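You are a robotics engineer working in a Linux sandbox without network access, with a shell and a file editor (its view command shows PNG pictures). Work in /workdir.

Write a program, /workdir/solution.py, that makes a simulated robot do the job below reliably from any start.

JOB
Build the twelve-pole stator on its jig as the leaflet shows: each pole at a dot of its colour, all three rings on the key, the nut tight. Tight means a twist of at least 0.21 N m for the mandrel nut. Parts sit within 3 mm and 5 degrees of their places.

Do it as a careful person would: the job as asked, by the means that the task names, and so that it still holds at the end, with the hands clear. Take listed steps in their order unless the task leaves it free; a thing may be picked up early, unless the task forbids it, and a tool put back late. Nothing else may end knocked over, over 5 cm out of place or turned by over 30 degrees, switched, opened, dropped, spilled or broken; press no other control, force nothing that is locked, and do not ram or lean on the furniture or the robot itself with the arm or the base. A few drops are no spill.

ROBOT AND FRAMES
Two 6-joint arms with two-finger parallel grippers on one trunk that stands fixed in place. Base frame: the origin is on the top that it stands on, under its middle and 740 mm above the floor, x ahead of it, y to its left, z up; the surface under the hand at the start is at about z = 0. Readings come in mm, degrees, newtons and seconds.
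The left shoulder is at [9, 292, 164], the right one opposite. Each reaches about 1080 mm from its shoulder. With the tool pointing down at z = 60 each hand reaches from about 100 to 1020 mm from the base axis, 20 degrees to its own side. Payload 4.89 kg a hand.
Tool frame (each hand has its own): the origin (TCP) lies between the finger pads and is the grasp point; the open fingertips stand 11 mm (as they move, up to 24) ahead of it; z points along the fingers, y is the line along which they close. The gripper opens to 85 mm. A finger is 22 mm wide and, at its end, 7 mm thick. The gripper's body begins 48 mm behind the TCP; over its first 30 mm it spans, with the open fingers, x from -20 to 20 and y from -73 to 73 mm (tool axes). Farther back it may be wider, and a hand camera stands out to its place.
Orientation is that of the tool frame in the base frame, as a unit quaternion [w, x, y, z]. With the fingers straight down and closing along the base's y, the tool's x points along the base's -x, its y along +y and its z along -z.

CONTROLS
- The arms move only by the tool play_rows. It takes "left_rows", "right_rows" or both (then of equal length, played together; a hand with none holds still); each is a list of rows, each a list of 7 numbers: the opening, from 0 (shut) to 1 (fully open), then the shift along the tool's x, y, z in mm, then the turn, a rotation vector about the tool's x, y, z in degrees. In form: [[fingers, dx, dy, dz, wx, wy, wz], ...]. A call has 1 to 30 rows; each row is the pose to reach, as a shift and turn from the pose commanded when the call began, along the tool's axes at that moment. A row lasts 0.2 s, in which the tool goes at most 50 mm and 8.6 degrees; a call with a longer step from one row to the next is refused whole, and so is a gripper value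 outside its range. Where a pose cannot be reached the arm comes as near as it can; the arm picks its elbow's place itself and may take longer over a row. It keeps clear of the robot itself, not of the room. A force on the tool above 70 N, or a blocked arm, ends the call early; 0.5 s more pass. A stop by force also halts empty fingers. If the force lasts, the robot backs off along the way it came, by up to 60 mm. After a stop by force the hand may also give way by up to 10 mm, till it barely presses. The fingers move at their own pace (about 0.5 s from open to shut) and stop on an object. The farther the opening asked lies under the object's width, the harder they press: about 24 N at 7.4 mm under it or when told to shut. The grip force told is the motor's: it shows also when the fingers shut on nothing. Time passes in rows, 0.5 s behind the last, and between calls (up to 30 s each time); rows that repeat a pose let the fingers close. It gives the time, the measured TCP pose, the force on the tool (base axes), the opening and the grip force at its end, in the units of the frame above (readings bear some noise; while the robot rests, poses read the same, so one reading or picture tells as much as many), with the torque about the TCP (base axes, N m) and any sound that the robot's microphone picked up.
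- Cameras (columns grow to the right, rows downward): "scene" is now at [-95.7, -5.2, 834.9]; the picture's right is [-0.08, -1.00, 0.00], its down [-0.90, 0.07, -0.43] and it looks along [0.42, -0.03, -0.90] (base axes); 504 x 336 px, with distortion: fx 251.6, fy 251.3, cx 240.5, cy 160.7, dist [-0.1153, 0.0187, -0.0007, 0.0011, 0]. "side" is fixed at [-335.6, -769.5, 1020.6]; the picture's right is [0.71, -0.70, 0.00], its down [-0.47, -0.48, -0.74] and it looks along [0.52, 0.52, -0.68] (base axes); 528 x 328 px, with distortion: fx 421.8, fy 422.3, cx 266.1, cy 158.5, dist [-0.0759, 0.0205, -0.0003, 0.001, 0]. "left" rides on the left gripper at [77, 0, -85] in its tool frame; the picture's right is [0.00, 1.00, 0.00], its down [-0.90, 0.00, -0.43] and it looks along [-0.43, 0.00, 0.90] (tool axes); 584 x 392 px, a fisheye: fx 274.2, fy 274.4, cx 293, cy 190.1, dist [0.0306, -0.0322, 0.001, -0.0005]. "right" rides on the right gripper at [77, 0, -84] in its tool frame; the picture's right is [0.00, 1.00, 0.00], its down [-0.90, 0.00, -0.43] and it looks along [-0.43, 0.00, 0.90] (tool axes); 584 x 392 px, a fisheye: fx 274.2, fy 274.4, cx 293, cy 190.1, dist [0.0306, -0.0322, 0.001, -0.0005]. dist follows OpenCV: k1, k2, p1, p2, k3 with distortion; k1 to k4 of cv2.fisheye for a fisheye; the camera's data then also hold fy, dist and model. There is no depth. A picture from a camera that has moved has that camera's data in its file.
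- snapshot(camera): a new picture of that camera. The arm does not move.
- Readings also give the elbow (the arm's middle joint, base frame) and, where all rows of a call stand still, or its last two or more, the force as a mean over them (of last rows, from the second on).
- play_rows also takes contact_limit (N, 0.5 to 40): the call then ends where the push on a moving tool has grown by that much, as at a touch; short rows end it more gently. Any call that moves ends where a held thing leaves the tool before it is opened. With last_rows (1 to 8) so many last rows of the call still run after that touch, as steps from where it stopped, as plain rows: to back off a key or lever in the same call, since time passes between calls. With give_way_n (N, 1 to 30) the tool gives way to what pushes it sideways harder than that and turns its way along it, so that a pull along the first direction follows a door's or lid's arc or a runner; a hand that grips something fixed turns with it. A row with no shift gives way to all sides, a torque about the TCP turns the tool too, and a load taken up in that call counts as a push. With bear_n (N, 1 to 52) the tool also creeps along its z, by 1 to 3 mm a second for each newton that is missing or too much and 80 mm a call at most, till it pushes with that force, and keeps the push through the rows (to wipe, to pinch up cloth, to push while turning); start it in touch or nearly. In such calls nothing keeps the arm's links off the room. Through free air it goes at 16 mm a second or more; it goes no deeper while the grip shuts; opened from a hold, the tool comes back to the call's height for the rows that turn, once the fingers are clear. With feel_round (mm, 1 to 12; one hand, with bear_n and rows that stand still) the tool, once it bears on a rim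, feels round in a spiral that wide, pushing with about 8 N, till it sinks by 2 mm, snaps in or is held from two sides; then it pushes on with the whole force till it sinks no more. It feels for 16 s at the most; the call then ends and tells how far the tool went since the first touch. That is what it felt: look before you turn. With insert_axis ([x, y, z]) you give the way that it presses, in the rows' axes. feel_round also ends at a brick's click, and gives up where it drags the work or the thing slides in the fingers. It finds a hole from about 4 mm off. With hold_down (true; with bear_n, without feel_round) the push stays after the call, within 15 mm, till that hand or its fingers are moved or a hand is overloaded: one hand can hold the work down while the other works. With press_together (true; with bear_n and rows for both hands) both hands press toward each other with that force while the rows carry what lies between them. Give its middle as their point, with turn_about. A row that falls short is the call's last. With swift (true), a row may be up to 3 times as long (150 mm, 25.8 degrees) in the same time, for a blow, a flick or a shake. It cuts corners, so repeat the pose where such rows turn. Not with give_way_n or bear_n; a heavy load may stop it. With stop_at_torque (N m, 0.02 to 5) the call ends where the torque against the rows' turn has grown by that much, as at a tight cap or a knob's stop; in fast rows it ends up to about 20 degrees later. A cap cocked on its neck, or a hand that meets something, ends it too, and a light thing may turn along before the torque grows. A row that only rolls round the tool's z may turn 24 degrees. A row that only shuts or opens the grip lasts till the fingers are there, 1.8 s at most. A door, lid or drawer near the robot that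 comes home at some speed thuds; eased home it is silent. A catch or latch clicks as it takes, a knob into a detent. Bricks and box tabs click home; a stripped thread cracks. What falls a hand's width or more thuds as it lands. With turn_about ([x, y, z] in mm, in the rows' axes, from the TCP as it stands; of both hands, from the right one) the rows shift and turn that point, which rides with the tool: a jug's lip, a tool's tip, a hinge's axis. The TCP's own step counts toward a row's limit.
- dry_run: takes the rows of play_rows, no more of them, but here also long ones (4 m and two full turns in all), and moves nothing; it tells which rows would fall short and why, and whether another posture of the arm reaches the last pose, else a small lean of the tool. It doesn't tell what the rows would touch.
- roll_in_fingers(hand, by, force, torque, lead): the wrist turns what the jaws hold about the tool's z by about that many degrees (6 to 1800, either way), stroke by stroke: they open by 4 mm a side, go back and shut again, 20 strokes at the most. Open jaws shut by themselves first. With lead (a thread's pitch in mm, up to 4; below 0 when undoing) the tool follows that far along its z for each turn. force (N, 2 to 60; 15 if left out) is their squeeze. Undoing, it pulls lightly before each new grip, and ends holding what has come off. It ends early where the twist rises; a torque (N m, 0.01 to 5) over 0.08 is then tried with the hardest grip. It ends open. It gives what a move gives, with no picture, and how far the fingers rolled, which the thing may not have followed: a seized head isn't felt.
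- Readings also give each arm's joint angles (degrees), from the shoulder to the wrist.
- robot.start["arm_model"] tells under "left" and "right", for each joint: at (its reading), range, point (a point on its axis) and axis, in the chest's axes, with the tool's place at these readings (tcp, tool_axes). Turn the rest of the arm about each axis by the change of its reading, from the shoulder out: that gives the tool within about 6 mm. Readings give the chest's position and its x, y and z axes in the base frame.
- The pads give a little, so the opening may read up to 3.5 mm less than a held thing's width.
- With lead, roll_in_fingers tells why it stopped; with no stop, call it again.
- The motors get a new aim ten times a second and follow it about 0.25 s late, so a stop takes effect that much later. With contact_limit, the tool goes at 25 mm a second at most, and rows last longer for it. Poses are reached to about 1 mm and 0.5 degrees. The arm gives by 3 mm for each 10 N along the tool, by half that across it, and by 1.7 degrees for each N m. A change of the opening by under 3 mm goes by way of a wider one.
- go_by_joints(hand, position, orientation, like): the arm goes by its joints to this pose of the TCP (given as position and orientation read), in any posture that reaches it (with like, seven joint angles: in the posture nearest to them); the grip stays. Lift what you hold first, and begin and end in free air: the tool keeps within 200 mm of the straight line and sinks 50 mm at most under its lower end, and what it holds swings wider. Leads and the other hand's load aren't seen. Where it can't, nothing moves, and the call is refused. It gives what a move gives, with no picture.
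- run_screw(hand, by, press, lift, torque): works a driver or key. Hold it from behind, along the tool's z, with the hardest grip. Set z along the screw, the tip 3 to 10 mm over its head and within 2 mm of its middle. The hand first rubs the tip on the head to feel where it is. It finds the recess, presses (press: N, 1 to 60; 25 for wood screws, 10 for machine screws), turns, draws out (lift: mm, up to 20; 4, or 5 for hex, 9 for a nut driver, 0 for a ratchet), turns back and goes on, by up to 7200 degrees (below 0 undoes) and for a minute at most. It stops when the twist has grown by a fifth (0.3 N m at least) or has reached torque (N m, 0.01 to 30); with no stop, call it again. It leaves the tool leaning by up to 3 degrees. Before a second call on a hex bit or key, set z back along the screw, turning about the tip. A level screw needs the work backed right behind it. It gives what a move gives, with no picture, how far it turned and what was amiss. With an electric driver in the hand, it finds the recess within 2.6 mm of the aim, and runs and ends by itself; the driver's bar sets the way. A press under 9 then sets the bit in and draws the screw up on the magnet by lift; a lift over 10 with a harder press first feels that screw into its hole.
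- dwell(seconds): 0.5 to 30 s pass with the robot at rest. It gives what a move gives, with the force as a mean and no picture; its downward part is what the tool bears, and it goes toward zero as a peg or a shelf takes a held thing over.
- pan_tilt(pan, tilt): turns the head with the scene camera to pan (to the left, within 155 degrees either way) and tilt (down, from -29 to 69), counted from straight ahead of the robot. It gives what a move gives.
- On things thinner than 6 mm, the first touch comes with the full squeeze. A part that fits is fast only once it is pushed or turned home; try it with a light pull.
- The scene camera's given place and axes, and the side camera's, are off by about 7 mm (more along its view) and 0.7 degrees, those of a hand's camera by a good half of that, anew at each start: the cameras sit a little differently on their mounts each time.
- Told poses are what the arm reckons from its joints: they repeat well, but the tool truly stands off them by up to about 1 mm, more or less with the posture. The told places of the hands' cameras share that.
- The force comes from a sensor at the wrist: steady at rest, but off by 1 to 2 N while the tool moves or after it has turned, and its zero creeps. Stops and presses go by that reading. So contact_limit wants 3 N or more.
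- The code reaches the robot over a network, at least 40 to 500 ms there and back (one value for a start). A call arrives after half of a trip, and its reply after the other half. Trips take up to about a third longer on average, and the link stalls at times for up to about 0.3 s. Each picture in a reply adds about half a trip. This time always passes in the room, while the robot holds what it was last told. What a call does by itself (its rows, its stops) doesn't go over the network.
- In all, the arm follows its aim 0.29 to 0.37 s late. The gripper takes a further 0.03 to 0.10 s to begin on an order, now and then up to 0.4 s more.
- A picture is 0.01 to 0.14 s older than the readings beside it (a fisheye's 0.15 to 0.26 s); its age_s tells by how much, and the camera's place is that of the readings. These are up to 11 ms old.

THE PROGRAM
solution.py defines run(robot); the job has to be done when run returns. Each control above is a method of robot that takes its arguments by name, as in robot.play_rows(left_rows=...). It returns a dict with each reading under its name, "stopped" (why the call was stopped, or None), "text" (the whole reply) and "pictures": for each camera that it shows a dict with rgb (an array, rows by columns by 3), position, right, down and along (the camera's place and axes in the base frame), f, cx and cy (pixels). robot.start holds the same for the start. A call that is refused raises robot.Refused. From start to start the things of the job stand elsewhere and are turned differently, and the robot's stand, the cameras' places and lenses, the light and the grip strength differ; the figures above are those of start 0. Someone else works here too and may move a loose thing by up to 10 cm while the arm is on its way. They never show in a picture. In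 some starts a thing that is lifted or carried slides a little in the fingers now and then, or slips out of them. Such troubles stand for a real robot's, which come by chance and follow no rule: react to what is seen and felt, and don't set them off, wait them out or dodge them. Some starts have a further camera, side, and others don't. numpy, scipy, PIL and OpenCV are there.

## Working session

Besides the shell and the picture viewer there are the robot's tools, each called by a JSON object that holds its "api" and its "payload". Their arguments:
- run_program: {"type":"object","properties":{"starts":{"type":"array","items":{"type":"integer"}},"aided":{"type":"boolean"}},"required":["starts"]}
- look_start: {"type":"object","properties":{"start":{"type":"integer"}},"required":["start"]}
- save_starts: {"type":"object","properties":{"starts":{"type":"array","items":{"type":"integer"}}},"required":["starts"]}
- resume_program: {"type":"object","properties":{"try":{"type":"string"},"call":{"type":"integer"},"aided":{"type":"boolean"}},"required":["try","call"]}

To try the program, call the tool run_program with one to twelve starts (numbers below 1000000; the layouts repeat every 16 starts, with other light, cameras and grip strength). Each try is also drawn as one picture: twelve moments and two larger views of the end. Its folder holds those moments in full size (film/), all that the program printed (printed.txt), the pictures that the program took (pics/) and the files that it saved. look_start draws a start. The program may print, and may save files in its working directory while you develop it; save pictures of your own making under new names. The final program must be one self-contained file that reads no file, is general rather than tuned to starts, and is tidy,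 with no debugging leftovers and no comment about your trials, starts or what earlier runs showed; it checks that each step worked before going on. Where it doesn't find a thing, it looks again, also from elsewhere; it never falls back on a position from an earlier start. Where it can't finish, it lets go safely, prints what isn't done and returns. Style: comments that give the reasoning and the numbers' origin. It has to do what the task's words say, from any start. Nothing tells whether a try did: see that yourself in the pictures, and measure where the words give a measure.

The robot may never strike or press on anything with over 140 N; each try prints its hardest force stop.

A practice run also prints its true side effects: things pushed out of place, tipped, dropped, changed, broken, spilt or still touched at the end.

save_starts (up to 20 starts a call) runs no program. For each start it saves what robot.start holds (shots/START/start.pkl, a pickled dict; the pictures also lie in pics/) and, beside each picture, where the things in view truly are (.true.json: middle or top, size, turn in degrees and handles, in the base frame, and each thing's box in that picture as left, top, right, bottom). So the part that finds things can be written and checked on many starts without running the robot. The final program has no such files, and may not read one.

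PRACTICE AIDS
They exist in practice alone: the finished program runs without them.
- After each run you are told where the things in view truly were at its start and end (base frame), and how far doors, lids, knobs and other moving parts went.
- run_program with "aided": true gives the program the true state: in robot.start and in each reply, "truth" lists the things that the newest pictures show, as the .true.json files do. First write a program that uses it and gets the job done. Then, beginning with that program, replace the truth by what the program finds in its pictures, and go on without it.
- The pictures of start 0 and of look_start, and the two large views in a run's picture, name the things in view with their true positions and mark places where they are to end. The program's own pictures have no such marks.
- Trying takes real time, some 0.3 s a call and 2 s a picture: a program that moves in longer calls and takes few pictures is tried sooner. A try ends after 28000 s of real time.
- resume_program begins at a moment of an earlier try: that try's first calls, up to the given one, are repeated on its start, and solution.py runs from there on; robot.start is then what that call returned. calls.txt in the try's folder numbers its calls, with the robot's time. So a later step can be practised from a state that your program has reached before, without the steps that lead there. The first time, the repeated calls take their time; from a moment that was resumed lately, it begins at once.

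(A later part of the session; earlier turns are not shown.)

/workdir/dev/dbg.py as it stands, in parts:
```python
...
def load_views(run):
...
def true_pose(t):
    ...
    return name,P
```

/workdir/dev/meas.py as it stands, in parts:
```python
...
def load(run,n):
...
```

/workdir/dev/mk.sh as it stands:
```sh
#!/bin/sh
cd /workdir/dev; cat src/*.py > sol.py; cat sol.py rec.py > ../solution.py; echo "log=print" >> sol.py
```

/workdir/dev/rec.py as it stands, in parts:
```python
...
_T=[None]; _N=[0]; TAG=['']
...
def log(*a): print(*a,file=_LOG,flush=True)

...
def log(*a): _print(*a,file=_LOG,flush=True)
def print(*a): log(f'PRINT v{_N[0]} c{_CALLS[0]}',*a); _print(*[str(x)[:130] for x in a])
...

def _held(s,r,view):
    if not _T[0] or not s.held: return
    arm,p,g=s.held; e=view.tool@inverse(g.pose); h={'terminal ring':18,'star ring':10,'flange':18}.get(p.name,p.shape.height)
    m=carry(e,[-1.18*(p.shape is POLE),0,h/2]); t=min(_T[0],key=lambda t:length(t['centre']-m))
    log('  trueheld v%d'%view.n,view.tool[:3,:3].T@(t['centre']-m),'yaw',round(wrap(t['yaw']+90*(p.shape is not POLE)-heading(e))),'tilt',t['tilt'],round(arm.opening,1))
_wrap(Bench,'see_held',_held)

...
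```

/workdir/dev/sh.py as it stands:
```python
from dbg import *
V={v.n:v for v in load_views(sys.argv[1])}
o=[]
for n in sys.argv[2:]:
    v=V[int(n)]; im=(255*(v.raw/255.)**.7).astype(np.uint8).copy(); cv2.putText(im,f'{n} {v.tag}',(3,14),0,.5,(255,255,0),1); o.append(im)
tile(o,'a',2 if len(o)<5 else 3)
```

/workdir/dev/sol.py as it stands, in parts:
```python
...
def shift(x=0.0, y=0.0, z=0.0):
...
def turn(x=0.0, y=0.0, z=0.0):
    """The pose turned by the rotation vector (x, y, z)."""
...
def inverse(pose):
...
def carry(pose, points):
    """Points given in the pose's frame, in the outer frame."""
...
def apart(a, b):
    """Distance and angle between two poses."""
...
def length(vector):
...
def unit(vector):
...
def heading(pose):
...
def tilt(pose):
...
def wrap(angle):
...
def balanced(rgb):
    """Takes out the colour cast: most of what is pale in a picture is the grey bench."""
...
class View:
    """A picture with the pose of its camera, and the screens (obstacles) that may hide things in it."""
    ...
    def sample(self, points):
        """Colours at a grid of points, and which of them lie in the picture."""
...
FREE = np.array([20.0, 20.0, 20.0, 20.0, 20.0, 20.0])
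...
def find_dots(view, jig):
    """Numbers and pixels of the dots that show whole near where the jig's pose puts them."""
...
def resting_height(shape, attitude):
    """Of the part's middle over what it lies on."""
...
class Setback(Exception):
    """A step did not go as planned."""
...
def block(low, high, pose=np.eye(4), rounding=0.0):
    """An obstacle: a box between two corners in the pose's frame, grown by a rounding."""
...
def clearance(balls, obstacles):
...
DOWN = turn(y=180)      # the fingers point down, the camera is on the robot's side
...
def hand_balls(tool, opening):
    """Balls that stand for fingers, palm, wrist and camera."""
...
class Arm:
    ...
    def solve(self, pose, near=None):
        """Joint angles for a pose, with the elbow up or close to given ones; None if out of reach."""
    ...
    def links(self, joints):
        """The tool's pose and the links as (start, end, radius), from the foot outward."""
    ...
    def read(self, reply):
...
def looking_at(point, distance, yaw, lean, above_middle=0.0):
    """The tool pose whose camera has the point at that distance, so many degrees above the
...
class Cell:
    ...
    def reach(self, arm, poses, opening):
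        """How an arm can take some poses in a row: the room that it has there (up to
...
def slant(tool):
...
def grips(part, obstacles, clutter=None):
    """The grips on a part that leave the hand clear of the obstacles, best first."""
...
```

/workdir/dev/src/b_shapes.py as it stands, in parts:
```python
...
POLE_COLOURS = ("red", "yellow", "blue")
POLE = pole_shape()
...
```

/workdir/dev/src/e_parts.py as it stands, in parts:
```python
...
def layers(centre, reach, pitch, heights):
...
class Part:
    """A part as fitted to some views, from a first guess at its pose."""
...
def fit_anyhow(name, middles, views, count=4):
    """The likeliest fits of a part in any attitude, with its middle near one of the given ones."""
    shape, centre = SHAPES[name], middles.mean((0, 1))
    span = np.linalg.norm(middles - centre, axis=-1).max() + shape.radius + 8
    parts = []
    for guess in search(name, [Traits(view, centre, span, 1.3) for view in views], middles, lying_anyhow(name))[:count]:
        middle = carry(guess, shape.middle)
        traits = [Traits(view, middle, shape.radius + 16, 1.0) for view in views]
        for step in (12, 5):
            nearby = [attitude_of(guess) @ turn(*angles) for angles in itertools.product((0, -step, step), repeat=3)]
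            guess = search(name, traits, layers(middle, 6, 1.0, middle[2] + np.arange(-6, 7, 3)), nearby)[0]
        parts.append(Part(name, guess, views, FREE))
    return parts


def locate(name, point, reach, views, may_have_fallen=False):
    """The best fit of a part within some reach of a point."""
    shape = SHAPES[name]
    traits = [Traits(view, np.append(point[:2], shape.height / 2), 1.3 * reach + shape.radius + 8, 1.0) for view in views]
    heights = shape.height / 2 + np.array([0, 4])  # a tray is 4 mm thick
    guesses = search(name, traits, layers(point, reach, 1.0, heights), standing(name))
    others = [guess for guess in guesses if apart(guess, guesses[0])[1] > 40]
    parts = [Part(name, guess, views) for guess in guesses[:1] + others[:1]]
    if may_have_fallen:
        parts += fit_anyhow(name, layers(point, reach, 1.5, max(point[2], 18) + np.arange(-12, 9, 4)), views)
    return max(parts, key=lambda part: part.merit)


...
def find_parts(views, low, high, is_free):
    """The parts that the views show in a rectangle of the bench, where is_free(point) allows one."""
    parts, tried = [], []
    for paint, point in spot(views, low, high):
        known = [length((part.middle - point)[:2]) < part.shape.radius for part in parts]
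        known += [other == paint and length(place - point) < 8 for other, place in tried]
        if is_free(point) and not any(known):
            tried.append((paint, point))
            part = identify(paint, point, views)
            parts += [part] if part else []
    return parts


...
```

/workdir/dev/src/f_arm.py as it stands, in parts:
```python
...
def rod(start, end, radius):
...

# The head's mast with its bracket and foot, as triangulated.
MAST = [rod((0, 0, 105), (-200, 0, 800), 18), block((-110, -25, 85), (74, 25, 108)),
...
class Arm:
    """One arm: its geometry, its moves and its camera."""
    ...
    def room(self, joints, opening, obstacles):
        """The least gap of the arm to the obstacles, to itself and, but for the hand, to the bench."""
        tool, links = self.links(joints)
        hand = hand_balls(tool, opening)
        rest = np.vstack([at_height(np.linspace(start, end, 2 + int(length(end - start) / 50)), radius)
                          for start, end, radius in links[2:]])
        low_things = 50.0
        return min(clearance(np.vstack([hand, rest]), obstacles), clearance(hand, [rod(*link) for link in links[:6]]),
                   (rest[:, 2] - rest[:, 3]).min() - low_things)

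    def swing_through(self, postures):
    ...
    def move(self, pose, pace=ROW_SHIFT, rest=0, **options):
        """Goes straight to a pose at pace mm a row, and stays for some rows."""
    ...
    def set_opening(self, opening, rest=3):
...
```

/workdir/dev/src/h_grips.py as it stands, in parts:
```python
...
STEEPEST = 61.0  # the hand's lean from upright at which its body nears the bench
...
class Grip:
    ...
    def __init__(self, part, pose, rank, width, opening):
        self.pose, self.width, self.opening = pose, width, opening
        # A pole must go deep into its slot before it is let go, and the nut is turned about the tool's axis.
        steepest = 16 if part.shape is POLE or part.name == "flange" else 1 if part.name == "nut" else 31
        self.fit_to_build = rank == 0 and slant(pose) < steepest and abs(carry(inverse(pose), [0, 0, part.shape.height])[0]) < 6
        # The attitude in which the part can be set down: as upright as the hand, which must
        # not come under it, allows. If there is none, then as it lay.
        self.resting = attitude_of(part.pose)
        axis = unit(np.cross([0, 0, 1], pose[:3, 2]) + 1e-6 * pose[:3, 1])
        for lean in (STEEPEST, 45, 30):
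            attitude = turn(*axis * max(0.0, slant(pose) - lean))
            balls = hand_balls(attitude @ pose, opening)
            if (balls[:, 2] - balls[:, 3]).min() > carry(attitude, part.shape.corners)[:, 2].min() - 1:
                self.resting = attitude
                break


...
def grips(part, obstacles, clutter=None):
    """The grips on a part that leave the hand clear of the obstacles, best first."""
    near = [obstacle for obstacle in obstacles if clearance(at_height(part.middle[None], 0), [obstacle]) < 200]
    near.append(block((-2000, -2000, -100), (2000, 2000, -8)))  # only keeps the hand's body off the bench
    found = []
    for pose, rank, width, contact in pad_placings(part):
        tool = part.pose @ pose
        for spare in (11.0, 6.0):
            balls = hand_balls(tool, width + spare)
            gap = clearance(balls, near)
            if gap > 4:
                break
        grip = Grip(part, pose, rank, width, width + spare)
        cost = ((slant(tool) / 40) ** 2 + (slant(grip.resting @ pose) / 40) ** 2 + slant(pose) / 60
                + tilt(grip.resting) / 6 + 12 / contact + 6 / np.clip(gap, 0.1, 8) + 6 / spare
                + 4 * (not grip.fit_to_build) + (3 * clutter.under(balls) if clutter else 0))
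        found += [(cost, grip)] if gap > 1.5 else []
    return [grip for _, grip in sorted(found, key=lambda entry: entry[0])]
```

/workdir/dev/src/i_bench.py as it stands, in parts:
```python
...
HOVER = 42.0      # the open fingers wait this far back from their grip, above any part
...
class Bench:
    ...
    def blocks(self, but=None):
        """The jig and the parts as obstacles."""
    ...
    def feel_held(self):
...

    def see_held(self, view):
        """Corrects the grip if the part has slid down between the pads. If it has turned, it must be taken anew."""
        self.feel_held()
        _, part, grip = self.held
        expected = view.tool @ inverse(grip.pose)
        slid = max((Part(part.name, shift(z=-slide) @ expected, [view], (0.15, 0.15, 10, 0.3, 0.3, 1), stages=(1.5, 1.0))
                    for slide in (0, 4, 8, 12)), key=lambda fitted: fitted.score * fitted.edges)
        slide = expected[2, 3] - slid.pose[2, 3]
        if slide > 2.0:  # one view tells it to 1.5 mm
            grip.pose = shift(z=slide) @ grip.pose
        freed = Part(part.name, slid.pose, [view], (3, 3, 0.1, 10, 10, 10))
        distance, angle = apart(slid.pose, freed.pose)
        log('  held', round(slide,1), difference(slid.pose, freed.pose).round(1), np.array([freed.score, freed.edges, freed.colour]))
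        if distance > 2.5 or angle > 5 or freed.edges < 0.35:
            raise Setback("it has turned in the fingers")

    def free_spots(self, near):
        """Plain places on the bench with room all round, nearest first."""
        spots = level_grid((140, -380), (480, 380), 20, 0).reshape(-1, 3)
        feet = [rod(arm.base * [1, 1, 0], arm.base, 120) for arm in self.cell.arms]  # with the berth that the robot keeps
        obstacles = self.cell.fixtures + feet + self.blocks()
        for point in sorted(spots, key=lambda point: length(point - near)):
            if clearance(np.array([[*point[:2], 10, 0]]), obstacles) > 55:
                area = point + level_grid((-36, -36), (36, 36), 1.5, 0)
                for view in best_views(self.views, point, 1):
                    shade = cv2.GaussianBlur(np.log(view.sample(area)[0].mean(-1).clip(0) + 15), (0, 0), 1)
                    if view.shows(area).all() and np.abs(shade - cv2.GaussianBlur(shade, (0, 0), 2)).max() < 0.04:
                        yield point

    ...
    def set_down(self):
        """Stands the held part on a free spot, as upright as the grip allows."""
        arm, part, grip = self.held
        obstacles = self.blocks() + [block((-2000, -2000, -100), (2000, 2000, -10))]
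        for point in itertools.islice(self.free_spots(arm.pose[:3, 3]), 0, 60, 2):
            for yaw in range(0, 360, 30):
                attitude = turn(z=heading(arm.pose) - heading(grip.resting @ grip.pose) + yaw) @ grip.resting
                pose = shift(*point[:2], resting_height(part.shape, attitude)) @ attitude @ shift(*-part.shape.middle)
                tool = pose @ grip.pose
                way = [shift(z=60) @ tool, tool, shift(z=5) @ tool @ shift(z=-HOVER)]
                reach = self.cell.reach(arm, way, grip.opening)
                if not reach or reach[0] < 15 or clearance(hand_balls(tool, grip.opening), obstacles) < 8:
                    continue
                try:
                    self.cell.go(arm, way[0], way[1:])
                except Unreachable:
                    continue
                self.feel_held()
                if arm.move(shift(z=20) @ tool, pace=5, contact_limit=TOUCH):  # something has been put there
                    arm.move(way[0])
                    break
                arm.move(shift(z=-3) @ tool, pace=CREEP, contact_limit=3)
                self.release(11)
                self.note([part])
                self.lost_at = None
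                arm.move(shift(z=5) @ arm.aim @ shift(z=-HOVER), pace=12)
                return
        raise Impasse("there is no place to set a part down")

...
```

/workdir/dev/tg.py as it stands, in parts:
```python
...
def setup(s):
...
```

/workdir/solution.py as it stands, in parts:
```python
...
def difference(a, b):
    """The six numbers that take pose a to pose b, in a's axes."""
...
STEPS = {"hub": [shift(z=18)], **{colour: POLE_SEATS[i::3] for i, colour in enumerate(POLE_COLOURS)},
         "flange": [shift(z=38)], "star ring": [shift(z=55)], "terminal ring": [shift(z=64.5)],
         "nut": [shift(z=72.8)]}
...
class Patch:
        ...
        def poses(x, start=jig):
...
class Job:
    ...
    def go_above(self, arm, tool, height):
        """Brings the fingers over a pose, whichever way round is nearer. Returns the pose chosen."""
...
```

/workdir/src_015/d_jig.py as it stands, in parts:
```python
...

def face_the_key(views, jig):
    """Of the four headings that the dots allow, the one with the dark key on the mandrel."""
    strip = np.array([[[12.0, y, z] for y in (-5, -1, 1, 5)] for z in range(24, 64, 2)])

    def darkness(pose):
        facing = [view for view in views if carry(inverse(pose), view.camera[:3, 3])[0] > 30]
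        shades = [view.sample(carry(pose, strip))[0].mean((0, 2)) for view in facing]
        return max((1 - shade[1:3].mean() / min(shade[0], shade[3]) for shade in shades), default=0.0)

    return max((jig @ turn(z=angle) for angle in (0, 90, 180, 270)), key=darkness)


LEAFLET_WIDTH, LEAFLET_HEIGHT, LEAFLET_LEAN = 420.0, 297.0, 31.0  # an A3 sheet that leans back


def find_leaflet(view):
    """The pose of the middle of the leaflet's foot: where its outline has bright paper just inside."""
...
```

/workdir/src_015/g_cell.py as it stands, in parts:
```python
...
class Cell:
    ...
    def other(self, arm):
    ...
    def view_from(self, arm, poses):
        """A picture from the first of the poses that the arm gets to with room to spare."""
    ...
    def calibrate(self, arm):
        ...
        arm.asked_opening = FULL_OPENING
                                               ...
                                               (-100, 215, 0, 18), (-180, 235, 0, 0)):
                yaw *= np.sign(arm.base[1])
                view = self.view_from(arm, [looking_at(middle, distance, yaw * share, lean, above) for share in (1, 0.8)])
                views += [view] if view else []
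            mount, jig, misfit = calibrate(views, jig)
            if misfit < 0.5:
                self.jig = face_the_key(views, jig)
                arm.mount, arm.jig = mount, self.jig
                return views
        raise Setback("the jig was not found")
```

```bash
cd /workdir/dev && python3 sh.py 017_start8 88 89 90 91 92 93 && python3 - <<'E'
from dbg import *
for run,ns in(('017_start9',(83,117)),('017_start8',(90,91,92,93))):
  for v in load_views(run):
    if v.n in ns:
        m=carry(v.tool,[0,0,30]); t=min(v.truth,key=lambda t:length(t['centre']-m)); print(v.n,v.tag,carry(inverse(v.tool),t['centre']),t)
E
sed -n 524,540p ../runs/017_start8/calls.txt | tr '\n' ';'; python3 s2.py 017_start8 | tail -4
```

```text
83 bring_over [-0.6   1.47 35.2 ] {'name': 'blue pole', 'centre': [237.0, -20.0, 88.0], 'size': [30.0, 25.0, 42.0], 'yaw': 165.0, 'tilt': 0, 'foot_top_z': [66.0, 109.0]}
117 bring_over [ 4.2  -0.15 27.  ] {'name': 'locking flange', 'centre': [279.0, -30.0, 101.0], 'size': [57.0, 57.0, 17.0], 'yaw': 89.0, 'tilt': 1, 'foot_top_z': [91.0, 110.0]}
90 grasp [ 8.59 -0.14 63.46] {'name': 'yellow pole', 'centre': [230.0, -57.0, 15.0], 'size': [30.0, 25.0, 42.0], 'yaw': -126.0, 'tilt': 90, 'foot_top_z': [-1.0, 31.0]}
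91 inspect [69.93  6.97 67.95] {'name': 'yellow pole', 'centre': [171.0, -136.0, 15.0], 'size': [30.0, 25.0, 42.0], 'yaw': 67.0, 'tilt': 90, 'foot_top_z': [-1.0, 31.0]}
92 inspect [ 64.4  -19.    77.11] {'name': 'yellow pole', 'centre': [171.0, -136.0, 15.0], 'size': [30.0, 25.0, 42.0], 'yaw': 67.0, 'tilt': 90, 'foot_top_z': [-1.0, 31.0]}
93 grasp [-8.11  0.35 62.19] {'name': 'yellow pole', 'centre': [171.0, -136.0, 15.0], 'size': [30.0, 25.0, 42.0], 'yaw': 67.0, 'tilt': 90, 'foot_top_z': [-1.0, 31.0]}
524 842.6 s play_rows;525 843.9 s play_rows;526 845.2 s play_rows;527 846.5 s play_rows;528 847.0 s dry_run;529 848.9 s play_rows;530 849.0 s dry_run;531 849.2 s dry_run;532 853.2 s play_rows;533 854.1 s go_by_joints;534 856.6 s play_rows;535 860.3 s play_rows;536 861.8 s play_rows;537 863.3 s play_rows;538 864.1 s dry_run;539 868.7 s play_rows;540 868.8 s dry_run; 63 true_  -2      .    . -1      .    .  0      .    .  0      .    . hub [0.0]
 68 check  -2      .    . -1      .    .  0      .    .  0    0      . hub [0.0]
 75 check  -2   -1      . -1      .    .  0      .    .  0    0      . hub [0.0]
 81 check  -2   -1      . -1    0      .  0      .    .  0    0      . hub [0.0]
```

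View /workdir/pics/a.png

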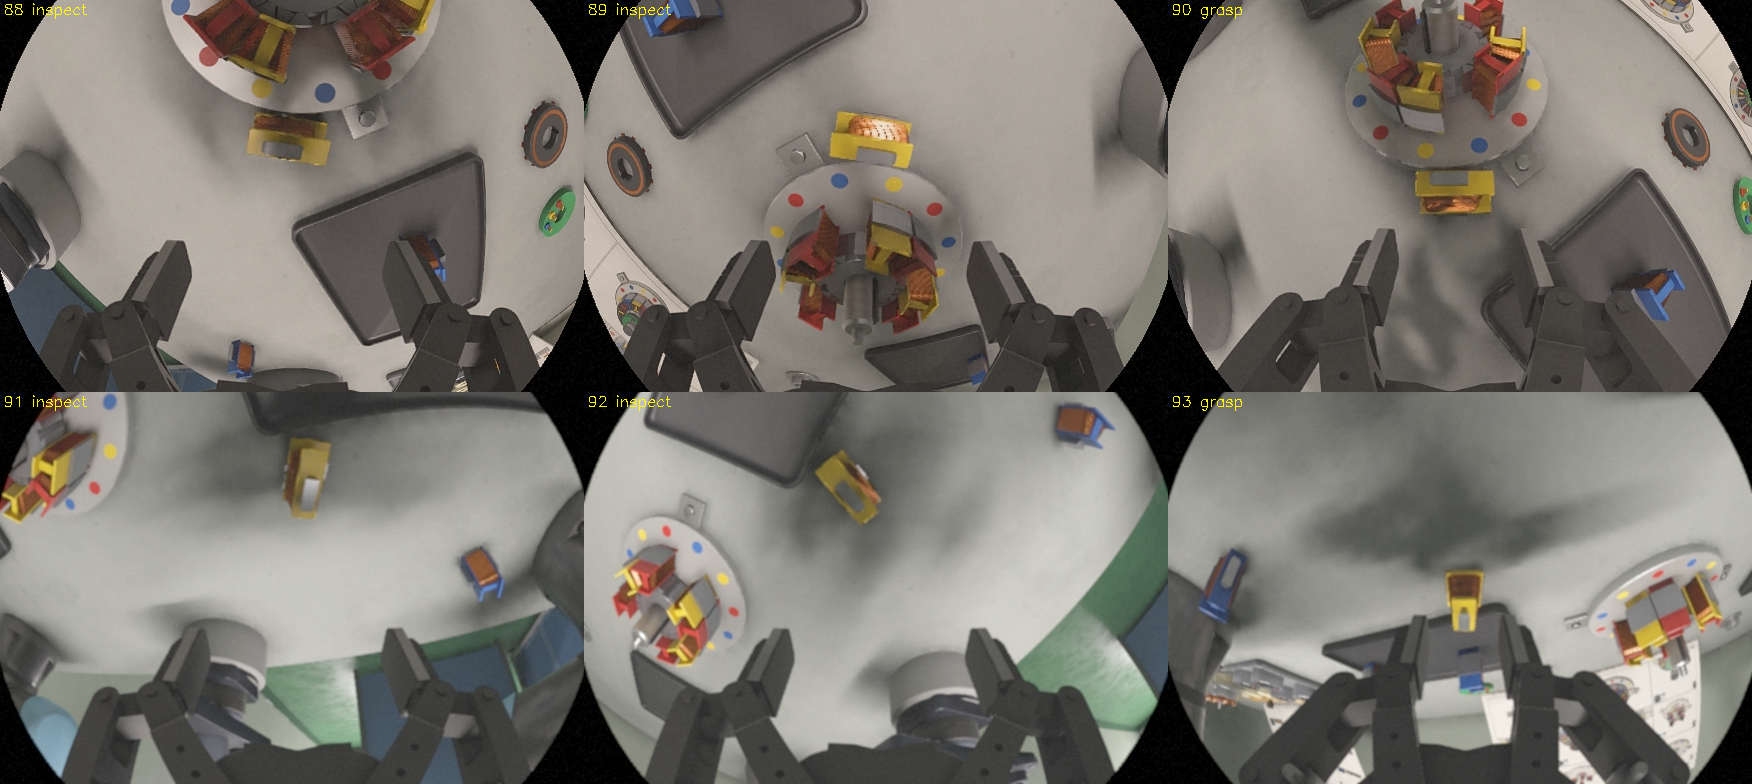

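```bash
cd /workdir/dev && python3 sh.py 017_start2 0 1 2 3 4 14 && cat > k1.py <<'E'
from dbg import *
strip = np.array([[[12.0, y, z] for y in (-5, -1, 1, 5)] for z in range(24, 64, 2)])
for run in sys.argv[1:]:
  V=load_views(run)
  for h in('left','right'):
    vs=[v for v in V if v.tag=='cal' and v.hand==h]; J=shift(*vs[0].jig[:3,3])
    print(run,h,[ (v.camera[:3,3]-J[:3,3]).round().astype(int).tolist() for v in vs],[len(find_dots(v,vs[0].jig)[0]) for v in vs])
    for a in(0,90,180,270):
        P=J@turn(z=a); f=[v for v in vs if carry(inverse(P), v.camera[:3, 3])[0] > 30]
        sh=[v.sample(carry(P,strip))[0].mean((0,2)) for v in f]; print('   ',a,[(v.n,round(float(1-s[1:3].mean()/min(s[0],s[3])),2)) for v,s in zip(f,sh)])
E
python3 k1.py 017_start2 017_start13 017_start6
```

```text
017_start2 left [[9, 35, 363], [-8, -78, 216], [6, 3, 210], [2, 18, 214], [91, -6, 213]] [12, 12, 12, 10, 12]
    0 [(4, 0.09)]
    90 [(0, 0.08)]
    180 []
    270 [(1, -0.31)]
017_start2 right [[3, 31, 371], [6, 78, 222], [10, -3, 218], [-123, -152, 209], [6, -35, 220], [106, -7, 218]] [6, 12, 12, 6, 12, 12]
    0 [(15, 0.17)]
    90 [(10, 0.01), (11, -0.17)]
    180 [(13, 0.19)]
    270 [(13, -0.11), (14, -0.38)]
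017_start13 left [[8, 29, 371], [0, -80, 223], [10, -1, 216], [4, 22, 221], [97, -1, 219]] [12, 12, 12, 11, 12]
    0 [(4, 0.04)]
    90 []
    180 []
    270 [(1, -0.38)]
017_start13 right [[8, 28, 370], [-8, 80, 222], [4, -1, 216], [-127, -142, 211], [-2, -21, 220], [91, 5, 218]] [12, 12, 12, 10, 10, 12]
    0 [(15, 0.09)]
    90 [(11, -0.04)]
    180 [(13, 0.39)]
    270 [(13, -0.09)]
017_start6 left [[-46, 32, 371], [-3, -84, 222], [5, 0, 217], [-124, 148, 209], [6, 27, 219], [102, -3, 219]] [12, 12, 12, 9, 12, 12]
    0 [(5, 0.01)]
    90 [(0, -0.09), (3, -0.17)]
    180 [(0, 0.24), (3, 0.18)]
    270 [(1, -0.31)]
017_start6 right [[-43, 26, 371], [-7, 83, 223], [6, -1, 217], [-122, -145, 211], [6, -21, 221], [97, 8, 220]] [11, 12, 12, 7, 11, 12]
    0 [(16, 0.08)]
    90 [(12, -0.3)]
    180 [(11, 0.31), (14, 0.12)]
    270 [(14, -0.18)]
```

View /workdir/pics/a.png

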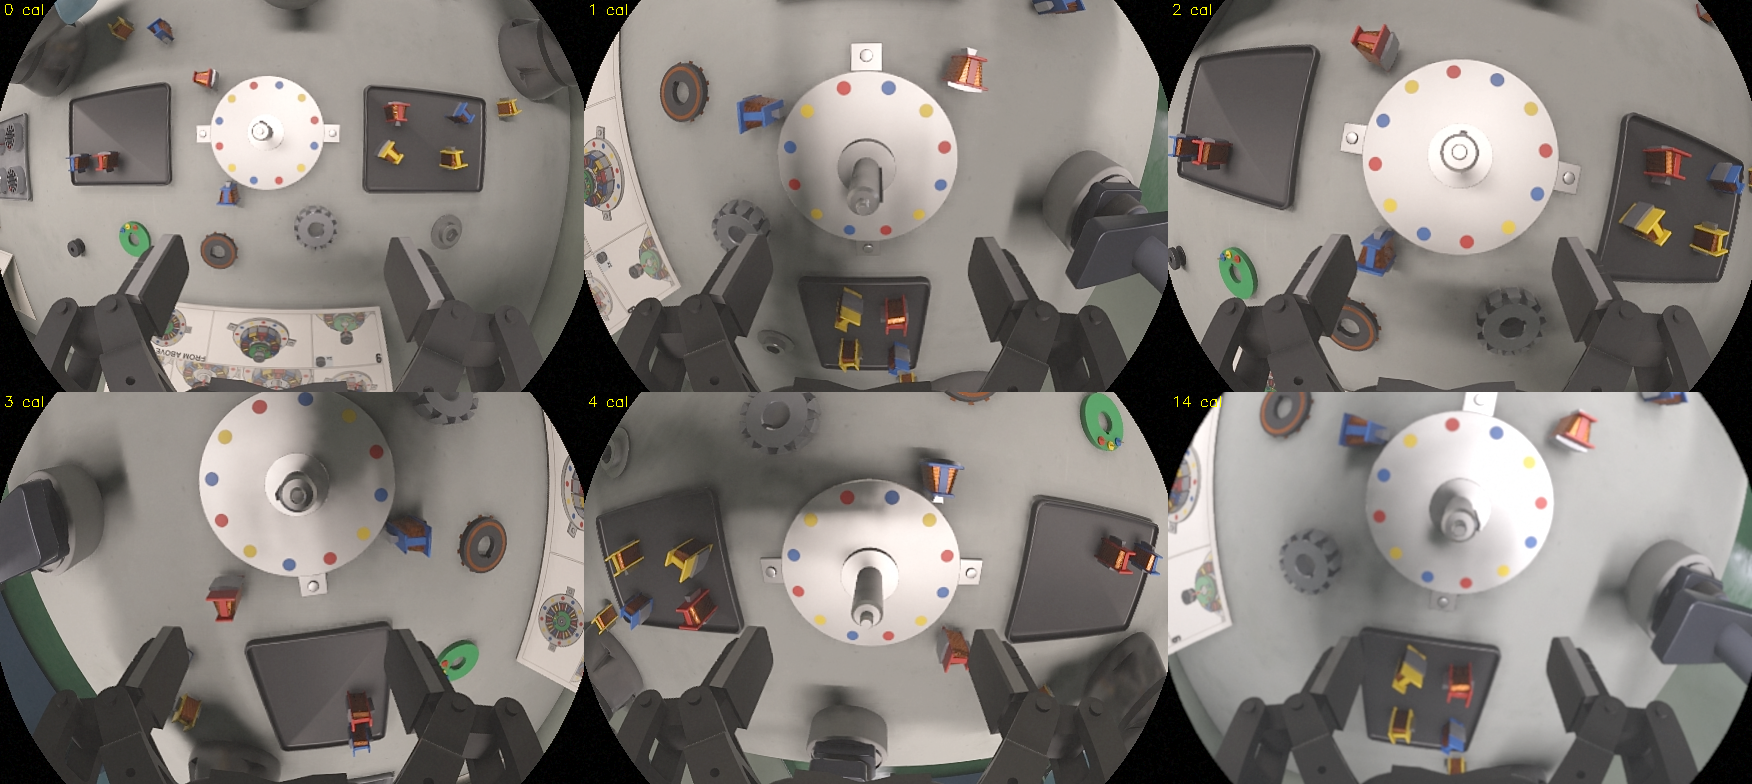

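```bash
cd /workdir/dev && cat > k2.py <<'E'
from dbg import *
import dbg
def cal_views(folder):
    out=[]
    for f in sorted(glob.glob(folder+'/v*_cal.pkl')):
        d=pickle.load(open(f,'rb')); v=View.__new__(View); v.__dict__.update(d); v.rgb=balanced(d['rgb'].astype(np.float32)); v.n=int(os.path.basename(f)[1:4])
        m=f'{folder}/mount_{v.hand}.pkl'
        if os.path.exists(m): v.mount,v.jig=pickle.load(open(m,'rb')); v.camera=v.tool@v.mount; out.append(v)
    return out
if __name__=='__main__':
  for x0 in(11.3,11.8,12.2):
    R=[]
    for folder in sorted(glob.glob('/workdir/runs/0*')):
      V=cal_views(folder) if folder[14:17]>='005' else []
      for h in('left','right'):
        vs=[v for v in V if v.hand==h]
        if not vs: continue
        J=shift(*vs[0].jig[:3,3]); row=[]
        strip = np.array([[[x, 0, z] for x in (x0,15)] for z in range(24, 64, 2)])
        for a in(180,0,90,270):
            P=J@turn(z=a); es=[carry(inverse(P), v.camera[:3, 3]) for v in vs]
            f=[v for v,e in zip(vs,es) if abs(e[1])>max(50,2*abs(e[0]))]
            sh=[v.sample(carry(P,strip))[0].mean((0,2)) for v in f]; row.append(np.mean([1-s[0]/s[1] for s in sh]) if sh else np.nan)
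        R.append(row)
    R=np.array(R); print(x0,len(R),np.isnan(R).sum(0),np.nanmin(R,0),np.nanmax(R,0),np.sort(R[:,0]-np.nanmax(R[:,1:],1))[:4])
E
OMP_NUM_THREADS=1 python3 k2.py; cat h1.py | head -40
```

```text
11.3 47 [0 0 0 0] [ 0.6  -0.1  -0.05 -0.04] [0.9  0.27 0.02 0.01] [0.39 0.39 0.4  0.4 ]
11.8 47 [0 0 0 0] [ 0.4  -0.08 -0.03 -0.04] [0.87 0.24 0.   0.01] [0.19 0.24 0.25 0.27]
12.2 47 [0 0 0 0] [ 0.18 -0.07 -0.03 -0.03] [0.68 0.22 0.01 0.01] [-0.    0.01  0.05  0.07]
from dbg import *
from multiprocessing import Pool
def job(run):
  out=[]
  for v in load_views(run):
    if v.tag!='bring_over': continue
    t=min(v.truth,key=lambda t:length(t['centre']-carry(v.tool,[0,0,25])))
    if length(t['centre']-carry(v.tool,[0,0,25]))>22: continue
    name,P=true_pose(t); row=[]
    for slide in (0,6,11):
        E=shift(z=slide)@P; t0=time.time()
        fs=[Part(name,shift(z=-s)@E,[v],(.15,.15,10,.3,.3,1),stages=(1.5,1.0)) for s in (0,4,8,12)]
        f=max(fs,key=lambda f:f.score*f.edges)
        row+=[f.pose[2,3]-P[2,3]]
    g=Part(name,f.pose,[v],(3,3,.1,10,10,10),stages=(1.0,))
    out.append(f'{run} {v.n} {name[:4]} {np.round(row,1)} {np.array([f.score,f.edges,f.colour])} {difference(f.pose,g.pose).round(1)}')
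  return out
with Pool(2) as p:
    for o in p.map(job,['012_start9','012_start3','015_start1','015_start12']): print('\n'.join(o))
```

```bash
cd /workdir/dev && python3 - <<'E'
p='src/d_jig.py'; s=open(p).read()
a=s.index("def face_the_key"); b=s.index("LEAFLET_WIDTH, LEAFLET_HEIGHT")
s=s[:a]+'''def face_the_key(views, jig):
    """Of the four headings that the dots allow, the one with the key; None if it doesn't show.
    From the side the key stands out by 2 mm from the mandrel, dark against the plate."""
    strip = np.array([[[x, 0, z] for x in (11.3, 15.0)] for z in range(24, 64, 2)])

    def darkness(pose):
        eyes = [np.abs(carry(inverse(pose), view.camera[:3, 3])) for view in views]
        shades = [view.sample(carry(pose, strip))[0].mean((0, 2))
                  for view, (x, y, _) in zip(views, eyes) if y > max(50, 2 * x)]
        return max((1 - key / plate for key, plate in shades), default=0.0)

    best = max((jig @ turn(z=angle) for angle in (0, 90, 180, 270)), key=darkness)
    return best if darkness(best) > 0.38 else None  # the key gives over 0.6, the mandrel's blur under 0.3


'''+s[b:]
open(p,'w').write(s)
p='src/g_cell.py'; s=open(p).read()
s=s.replace('''                yaw *= np.sign(arm.base[1])
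                view = self.view_from(arm, [looking_at(middle, distance, yaw * share, lean, above) for share in (1, 0.8)])
''','''                yaws = (yaw + np.array([0, 15, -15, 35, -35, -60, 100])) * np.sign(arm.base[1])
                view = self.view_from(arm, [looking_at(middle, distance, angle, lean, above) for angle in yaws])
''')
s=s.replace('''            if misfit < 0.5:
                self.jig = face_the_key(views, jig)
                arm.mount, arm.jig = mount, self.jig
                return views
''','''            jig = face_the_key(views, jig) if misfit < 0.5 else None
            if jig is not None:
                arm.mount, arm.jig, self.jig = mount, jig, jig
                return views
''')
open(p,'w').write(s)
p='src/e_parts.py'; s=open(p).read()
s=s.replace('''            parts += [part] if part else []
''','''            if part and all(length(part.middle - other.middle) > 15 for other in parts):
                parts.append(part)
''')
s=s.replace('''layers(point, reach, 1.5, max(point[2], 18) + np.arange(-12, 9, 4)), views)
''','''layers(point, reach + 8, 1.5, max(point[2], 18) + np.arange(-12, 9, 4)), views)
''')
s=s.replace('''        parts.append(Part(name, guess, views, FREE))
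    return parts
''','''        parts.append(Part(name, guess, views, FREE))
    if shape is POLE:  # it looks much the same end for end, about the middle of its steel or of its bobbin
        best = max(parts, key=lambda part: part.merit).pose
        parts += [Part(name, best @ shift(z=2 * z) @ turn(x=180), views, FREE) for z in (17.5, 20.7)]
    return parts
''')
open(p,'w').write(s)
p='src/h_grips.py'; s=open(p).read()
s=s.replace("for lean in (STEEPEST, 45, 30):","for lean in (STEEPEST, 45, 30) if abs(pose[2, 1]) < 0.5 else ():")
open(p,'w').write(s)
E
sh mk.sh; cat > h2.py <<'E'
from dbg import *
from multiprocessing import Pool
def held(name,E,v):
    ax=inverse(E)@v.tool; R=v.tool[:3,:3]
    same=Part(name,E,[v],(.5,.5,.5,1,1,1),stages=(1.0,))
    fs=[Part(name,shift(*R@[x,0,z])@E,[v],(4,.3,4,.5,2,.5),stages=(1.5,1.0),axes=ax) for x,z in((0,0),(0,4),(0,9),(5,4),(-4,2))]
    f=max(fs,key=lambda f:f.score*f.edges)
    return same,f,R.T@(f.middle-carry(E,f.shape.middle)),apart(E,f.pose)[1]
def job(run):
  out=[]
  for v in load_views(run):
    if v.tag!='bring_over': continue
    t=min(v.truth,key=lambda t:length(t['centre']-carry(v.tool,[0,0,25])))
    if length(t['centre']-carry(v.tool,[0,0,25]))>22: continue
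    name,P=true_pose(t); row=[]; R=v.tool[:3,:3]
    for k,D in enumerate((np.eye(4),shift(0,0,3),shift(0,0,7),shift(4,0,4),shift(-4,0,3),shift(z=20)@turn(y=7)@shift(z=-20))):
        E=v.tool@inverse(D)@inverse(v.tool)@P
        s,f,d,a=held(name,E,v); ds=R.T@(s.middle-carry(E,f.shape.middle))
        out.append((run,v.n,name,k,s.score,s.edges,f.score,f.edges,d[0],d[2],a,ds[0],ds[2],apart(E,s.pose)[1]))
  return out
if __name__=='__main__':
  with Pool(2) as p: pickle.dump(sum(p.map(job,['017_start9','017_start4','017_start6','016_start0','016_start11','015_start12'],1),[]),open('/tmp/h2.pkl','wb'))
E
time OMP_NUM_THREADS=1 python3 h2.py; cat > h3.py <<'E'
from dbg import *
O=pickle.load(open('/tmp/h2.pkl','rb'))
for grp in(0,1):
  for k in range(6):
    r=np.array([o[4:] for o in O if o[3]==k and (o[2] in POLE_COLOURS)==grp]); 
    ratio=r[:,0]*r[:,1]/(r[:,2]*r[:,3]); across=r[:,4]*.83+r[:,5]*.55; along=-r[:,4]*.55+r[:,5]*.83; ac2=r[:,7]*.83+r[:,8]*.55
    q=lambda x:np.percentile(x,[0,5,50,95,100]).round(1 if abs(x).max()>2 else 2)
    print(grp,k,len(r),'ratio',q(ratio),'edges',q(r[:,1]),'across',q(across),'along',q(along),'ang',q(r[:,6]),'same',q(ac2))
E
python3 h3.py
```

```text
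0 0 26 ratio [0.65 0.86 0.98 1.01 1.09] edges [0.52 0.53 0.59 0.74 0.75] across [-1.37 -1.28 -0.42  0.3   0.36] along [-1.47 -1.29 -0.06  0.94  1.3 ] ang [0.2 0.2 0.7 1.9 2.4] same [-1.28 -1.   -0.4   0.29  0.32]
0 1 26 ratio [0.13 0.21 0.8  1.01 1.02] edges [0.25 0.29 0.55 0.66 0.7 ] across [0.28 0.37 1.23 1.95 1.99] along [1.1 1.3 2.4 3.4 3.6] ang [0.2 0.2 0.7 1.7 2.3] same [-0.43  0.05  0.8   1.49  1.77]
0 2 26 ratio [0.01 0.03 0.17 0.43 0.45] edges [0.04 0.08 0.29 0.46 0.49] across [2.3 2.5 3.4 4.2 5.3] along [1.4 3.9 5.7 6.6 6.9] ang [0.2 0.2 0.8 2.6 3.1] same [-0.4  -0.16  0.48  1.21  1.36]
0 3 26 ratio [0.02 0.02 0.08 0.29 0.36] edges [0.08 0.08 0.2  0.45 0.48] across [2.8 4.2 5.1 5.8 5.9] along [-0.3 -0.2  1.1  2.3  3.3] ang [0.2 0.2 0.8 2.4 3.8] same [-0.82 -0.21  0.56  0.97  1.16]
0 4 26 ratio [0.12 0.26 0.54 0.9  0.97] edges [0.24 0.36 0.46 0.65 0.69] across [-3.  -3.  -2.1 -1.4 -1.3] along [3.3 3.4 4.6 5.6 5.8] ang [0.2 0.2 0.7 2.1 2.5] same [-2.1 -1.5 -0.6 -0.   0.1]
0 5 26 ratio [0.2  0.5  0.96 1.01 1.08] edges [0.4  0.45 0.56 0.68 0.7 ] across [-1.39 -1.26 -0.6   0.27  0.68] along [-1.18 -1.1  -0.01  0.95  1.36] ang [4.5 4.8 7.  7.9 8.2] same [-1.18 -0.88 -0.16  0.53  0.65]
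1 0 73 ratio [0.48 0.83 0.94 1.03 1.1 ] edges [0.47 0.51 0.61 0.72 0.77] across [-0.72 -0.49  0.29  1.06  1.6 ] along [-0.2  0.6  2.4  4.1  5.5] ang [0.3 0.3 0.9 2.5 3.2] same [-0.83 -0.56  0.18  0.92  1.29]
1 1 73 ratio [0.28 0.43 0.77 0.99 1.  ] edges [0.39 0.46 0.57 0.68 0.76] across [0.9 1.2 2.  2.7 3.2] along [2.  3.  4.8 7.  8.2] ang [0.3 0.3 0.8 2.  3.7] same [-0.56  0.04  1.14  1.6   1.84]
1 2 73 ratio [0.18 0.21 0.32 0.47 0.61] edges [0.27 0.3  0.39 0.47 0.51] across [3.1 3.3 4.1 4.9 5.5] along [ 5.3  6.   8.1  9.8 10.7] ang [0.3 0.4 0.9 2.5 5. ] same [-0.85 -0.57  0.08  1.05  1.53]
1 3 73 ratio [0.14 0.16 0.3  0.4  0.41] edges [0.2  0.24 0.35 0.45 0.46] across [4.7 5.1 5.8 6.6 7. ] along [1.2 1.7 3.4 5.7 6. ] ang [0.2 0.3 0.9 2.1 3.2] same [-0.8  -0.38  0.29  0.93  1.67]
1 4 73 ratio [0.32 0.44 0.6  0.8  0.87] edges [0.35 0.41 0.52 0.6  0.66] across [-2.4 -2.2 -1.3 -0.6 -0.1] along [4.9 5.3 7.  8.7 9.4] ang [0.1 0.3 0.9 2.3 3. ] same [-1.74 -1.32 -0.39  0.28  0.88]
1 5 73 ratio [0.45 0.48 0.73 1.04 1.06] edges [0.41 0.46 0.58 0.69 0.76] across [0.9 1.2 2.1 2.7 3.2] along [-8.3 -1.1  0.9  2.2  3.5] ang [0.6 4.3 6.3 7.6 8. ] same [-0.1  0.3  1.2  2.   2.1]
real	5m10.501s
user	9m54.900s
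sys	0m5.913s
```

```bash
cd /workdir/dev && python3 - <<'E'
p='src/i_bench.py'; s=open(p).read()
a=s.index("    def see_held("); b=s.index("    def free_spots(")
s=s[:a]+'''    def see_held(self, view):
        """Makes sure that the part has not slid or turned between the pads. One view tells too
        little of where it has gone to build it in like that, but enough to set it down."""
        self.feel_held()
        _, part, grip = self.held
        expected = view.tool @ inverse(grip.pose)
        fits = [Part(part.name, view.tool @ shift(x, 0, z) @ inverse(grip.pose), [view], (4, 0.3, 4, 0.5, 2, 0.5),
                     stages=(1.5, 1.0), axes=grip.pose) for x, z in ((0, 0), (0, 4), (0, 9), (5, 4), (-4, 2))]
        found = max(fits, key=lambda fitted: fitted.score * fitted.edges)
        middle = carry(expected, part.shape.middle)
        slide = length(np.cross(found.middle - middle, unit(middle - view.camera[:3, 3])))
        log('  held', round(slide,1), (view.tool[:3,:3].T@(found.middle-middle)).round(1), round(apart(found.pose, expected)[1],1), np.array([found.score, found.edges]), trh(self, view))
        if slide > 1.5 or apart(found.pose, expected)[1] > 4 or found.edges < 0.35:
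            grip.pose = inverse(found.pose) @ view.tool
            raise Setback("it has slid in the fingers")

'''+s[b:]
open(p,'w').write(s)
p='rec.py'; s=open(p).read()
s=s.replace("def _held(s,r,view):\n    if not _T[0] or not s.held: return","def trh(s,view):\n    if not _T[0] or not s.held: return f'v{view.n}'")
s=s.replace("log('  trueheld v%d'%view.n,view.tool[:3,:3].T@(t['centre']-m),'yaw',round(wrap(t['yaw']+90*(p.shape is not POLE)-heading(e))),'tilt',t['tilt'],round(arm.opening,1))\n_wrap(Bench,'see_held',_held)","return f\"TRUE v{view.n} {(view.tool[:3,:3].T@(t['centre']-m)).round(1)} yaw {round(wrap(t['yaw']+90*(p.shape is not POLE)-heading(e)))} t{t['tilt']}\"")
open(p,'w').write(s)
E
sh mk.sh; cat > sd1.py <<'E'
from tg import *
j=setup(8); b=j.bench; c=j.cell
b.parts=[p for p in b.parts if p.name not in('hub','red','yellow')]
b.views=[v for v in load_views('017_start8') if v.tag in('cal','survey')]
t=time.time(); S=list(b.free_spots(np.array([170,-136,60.]))); print(len(S),time.time()-t); print([tuple(map(int,s[:2])) for s in S])
p=Part.__new__(Part); p.name='yellow'; p.shape=POLE; att=turn(z=157)@turn(y=90); p.pose=shift(170,-136,resting_height(p.shape,att))@att@shift(*-p.shape.middle)
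G=[g for g in grips(p,c.fixtures+b.blocks()) if tilt(g.resting)<1 and g.width==25]
obstacles = b.blocks() + [block((-2000, -2000, -100), (2000, 2000, -10))]
seen=set()
for g in G:
  key=(round(slant(g.pose)),g.pose[2,0]>0)
  if key in seen: continue
  seen.add(key)
  for arm in c.arms:
    n=[0,0,0,0]
    for point in S[::3]:
        for yaw in range(0,360,30):
            attitude=turn(z=yaw)@g.resting; tool=shift(*point[:2], resting_height(p.shape, attitude)) @ attitude @ shift(*-p.shape.middle)@g.pose
            way = [shift(z=60) @ tool, tool, shift(z=5) @ tool @ shift(z=-HOVER)]; r=c.reach(arm,way,g.opening)
            n[0 if not r else 1 if r[0]<15 else 2 if clearance(hand_balls(tool, g.opening), obstacles) < 8 else 3]+=1
    print(key,g.pose[:3,3],arm.hand,n)
E
OMP_NUM_THREADS=1 python3 sd1.py
```

```text
69 5.625293254852295
[(140, -140), (140, -120), (140, -40), (140, -20), (240, -360), (240, -380), (400, -320), (380, -360), (400, -340), (420, -320), (400, -360), (380, -380), (420, -340), (440, -320), (380, 120), (400, -380), (420, -360), (440, -340), (460, -320), (420, 100), (440, 80), (420, -380), (460, 60), (440, -360), (460, -340), (160, 220), (140, 220), (440, 100), (480, -320), (460, 80), (440, -380), (460, -360), (480, -340), (440, 120), (460, 100), (160, 240), (140, 240), (460, -380), (480, -360), (440, 140), (460, 120), (480, -380), (160, 260), (140, 260), (460, 140), (440, 160), (460, 160), (440, 180), (420, 200), (420, 220), (420, 240), (420, 260), (420, 280), (420, 300), (420, 320), (440, 320), (420, 340), (460, 320), (440, 340), (420, 360), (460, 340), (440, 360), (480, 340), (420, 380), (460, 360), (440, 380), (480, 360), (460, 380), (480, 380)]
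(45, np.True_) [-12.11   0.    29.21] left [138, 17, 2, 119]
(45, np.True_) [-12.11   0.    29.21] right [129, 10, 3, 134]
(45, np.False_) [-12.11   0.    29.21] left [147, 16, 32, 81]
(45, np.False_) [-12.11   0.    29.21] right [144, 8, 25, 99]
(60, np.True_) [-13.7    0.    30.89] left [208, 68, 0, 0]
(60, np.True_) [-13.7    0.    30.89] right [197, 79, 0, 0]
```

```bash
cd /workdir/dev && cat > sd2.py <<'E'
from tg import *
j=setup(8); b=j.bench; c=j.cell; arm=c.arms[1]
for sl in(45,50,55,60):
  row=[]
  for yaw in range(0,360,30):
    tool=shift(420,100,30)@turn(z=yaw)@DOWN@turn(y=sl); r=c.reach(arm,[shift(z=60)@tool,tool],36); q=arm.solve(tool)
    row.append(None if q is None else (round(r[0]) if r else -1,round(min(min(s[2],e[2])-rr for s,e,rr in arm.links(q)[1][2:]))))
  print(sl,tool[2,0].round(2),row)
E
OMP_NUM_THREADS=1 python3 sd2.py
```

```text
45 0.71 [(-1, 84), (10, 84), (20, 84), (20, 84), (18, 84), (20, 84), (20, 84), (20, 84), (20, 84), (20, 84), (20, 84), (4, 84)]
50 0.77 [(-1, 75), (-1, 75), (20, 75), (20, 75), (10, 75), (20, 75), (20, 75), (14, 64), (15, 65), (20, 75), (20, 75), (-1, 75)]
55 0.82 [(-1, 65), (-1, 65), (15, 65), (15, 65), (4, 65), (15, 65), (13, 63), (-1, 40), (-1, 41), (15, 65), (15, 65), (-1, 65)]
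60 0.87 [(-1, 55), (-1, 55), (5, 55), (5, 55), (-1, 55), (5, 55), (-1, 37), (-1, 16), (-1, 17), (-1, 46), (5, 55), (-1, 55)]
```

```bash
cd /workdir/dev && python3 - <<'E'
p='src/f_arm.py'; s=open(p).read()
s=s.replace('''        low_things = 50.0
        return min(clearance(np.vstack([hand, rest]), obstacles), clearance(hand, [rod(*link) for link in links[:6]]),
                   (rest[:, 2] - rest[:, 3]).min() - low_things)
''','''        work = [bench_block(47)]  # up to the top of a pole on a tray
        work += [] if self.jig is None else [rod(self.jig[:3, 3], carry(self.jig, [0, 0, 45]), 55)]
        return min(clearance(np.vstack([hand, rest]), obstacles), clearance(rest, work),
                   clearance(hand, [rod(*link) for link in links[:6]]))
''')
s=s.replace('''to itself and, but for the hand, to the bench."""''','''to itself and, but for the hand, to the work."""''')
s=s.replace('''# The head's mast with''','''def bench_block(top):
    return block((-2000, -2000, -100), (2000, 2000, top))


# The head's mast with''')
open(p,'w').write(s)
p='src/h_grips.py'; s=open(p).read()
s=s.replace("near.append(block((-2000, -2000, -100), (2000, 2000, -8)))","near.append(bench_block(-8))")
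s=s.replace("for lean in (STEEPEST, 45, 30) if","for lean in (58, 45, 30) if")
open(p,'w').write(s)
p='src/i_bench.py'; s=open(p).read()
s=s.replace("[block((-2000, -2000, -100), (2000, 2000, -10))]","[bench_block(-10)]").replace("reach[0] < 15 or","reach[0] < 8 or")
s=s.replace("itertools.islice(self.free_spots(arm.pose[:3, 3]), 0, 60, 2)","self.free_spots(arm.pose[:3, 3])")
open(p,'w').write(s)
E
cat > torture.py <<'E'

# ---- dev only: deliberate drops and a torque probe
_PLAN={}; _JOB=[None]
_ji=Job.__init__
def _ji2(self,robot):
    _ji(self,robot); _JOB[0]=self
    self.rng=rng=np.random.default_rng(int(abs(sum(robot.start['left_position']))*10)+SEED)
    for n in [rng.choice(['hub','flange','star ring','terminal ring']),rng.choice(['red','yellow']),'blue','nut']:
        _PLAN[(str(n),int(rng.integers(1,len(STEPS[n])+1)))]=rng.uniform(0,70)
    log('PLAN',_PLAN)
Job.__init__=_ji2
_fo=Arm.follow
def _fo2(self,poses,**o):
    j=_JOB[0]
    if TAG[0]=='bring_over' and j.bench.held and j.bench.held[0] is self:
        n=j.bench.held[1].name; k=(n,len(j.to_do[n]))
        if k in _PLAN and length((poses[-1]-j.cell.jig)[:2,3])<60:
            d=_PLAN.pop(k); i=next(i for i,p in enumerate(poses) if length((p-poses[-1])[:2,3])<=d)
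            self.asked_opening=0.; _fo(self,poses[:i+1]); self.asked_opening=self.opening+8; _fo(self,[self.aim]*3); self.asked_opening=0.; _fo(self,[self.aim]*3)
            raise Setback(f'DROPPED at {(self.aim-j.cell.jig)[:3,3].round()}')
    return _fo(self,poses,**o)
Arm.follow=_fo2
_wd=Job.withdraw
def _wd2(self):
    if not self.to_do['nut']:
        arm=min(self.cell.arms,key=lambda a:a.pose[2,3]); arm.asked_opening=42
        t=self.go_above(arm,arm.jig@shift(z=72.8+35.8)@DOWN,25); arm.move(t,pace=3); arm.set_opening(0,5); p0=arm.pose
        log('PROBE',arm.opening,arm.reply[arm.hand+'_moment'])
        for a in(1,2,3,4,6):
            arm.move(t@turn(z=a),rest=3); log('PROBE',a,difference(p0,arm.pose)[5].round(1),arm.reply[arm.hand+'_moment'])
            if abs(arm.reply[arm.hand+'_moment'][2])>.3: break
        arm.set_opening(42); arm.move(shift(z=25)@t,pace=5)
    _wd(self)
Job.withdraw=_wd2
E
sh mk.sh; (echo; echo SEED=1; cat torture.py) >> ../solution.py; python3 -m pyflakes ../solution.py 2>/dev/null | head; OMP_NUM_THREADS=1 python3 tg2.py | head -3
```

```text
yellow 90 left [-12.11   0.    29.21] slant 45 45 25.0 False rest 0 45
yellow 90 left [19.61  0.   27.61] slant 45 45 25.0 False rest 0 45
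yellow 62 left [16.65  0.   29.89] slant 30 32 25.0 False rest 0 30
```

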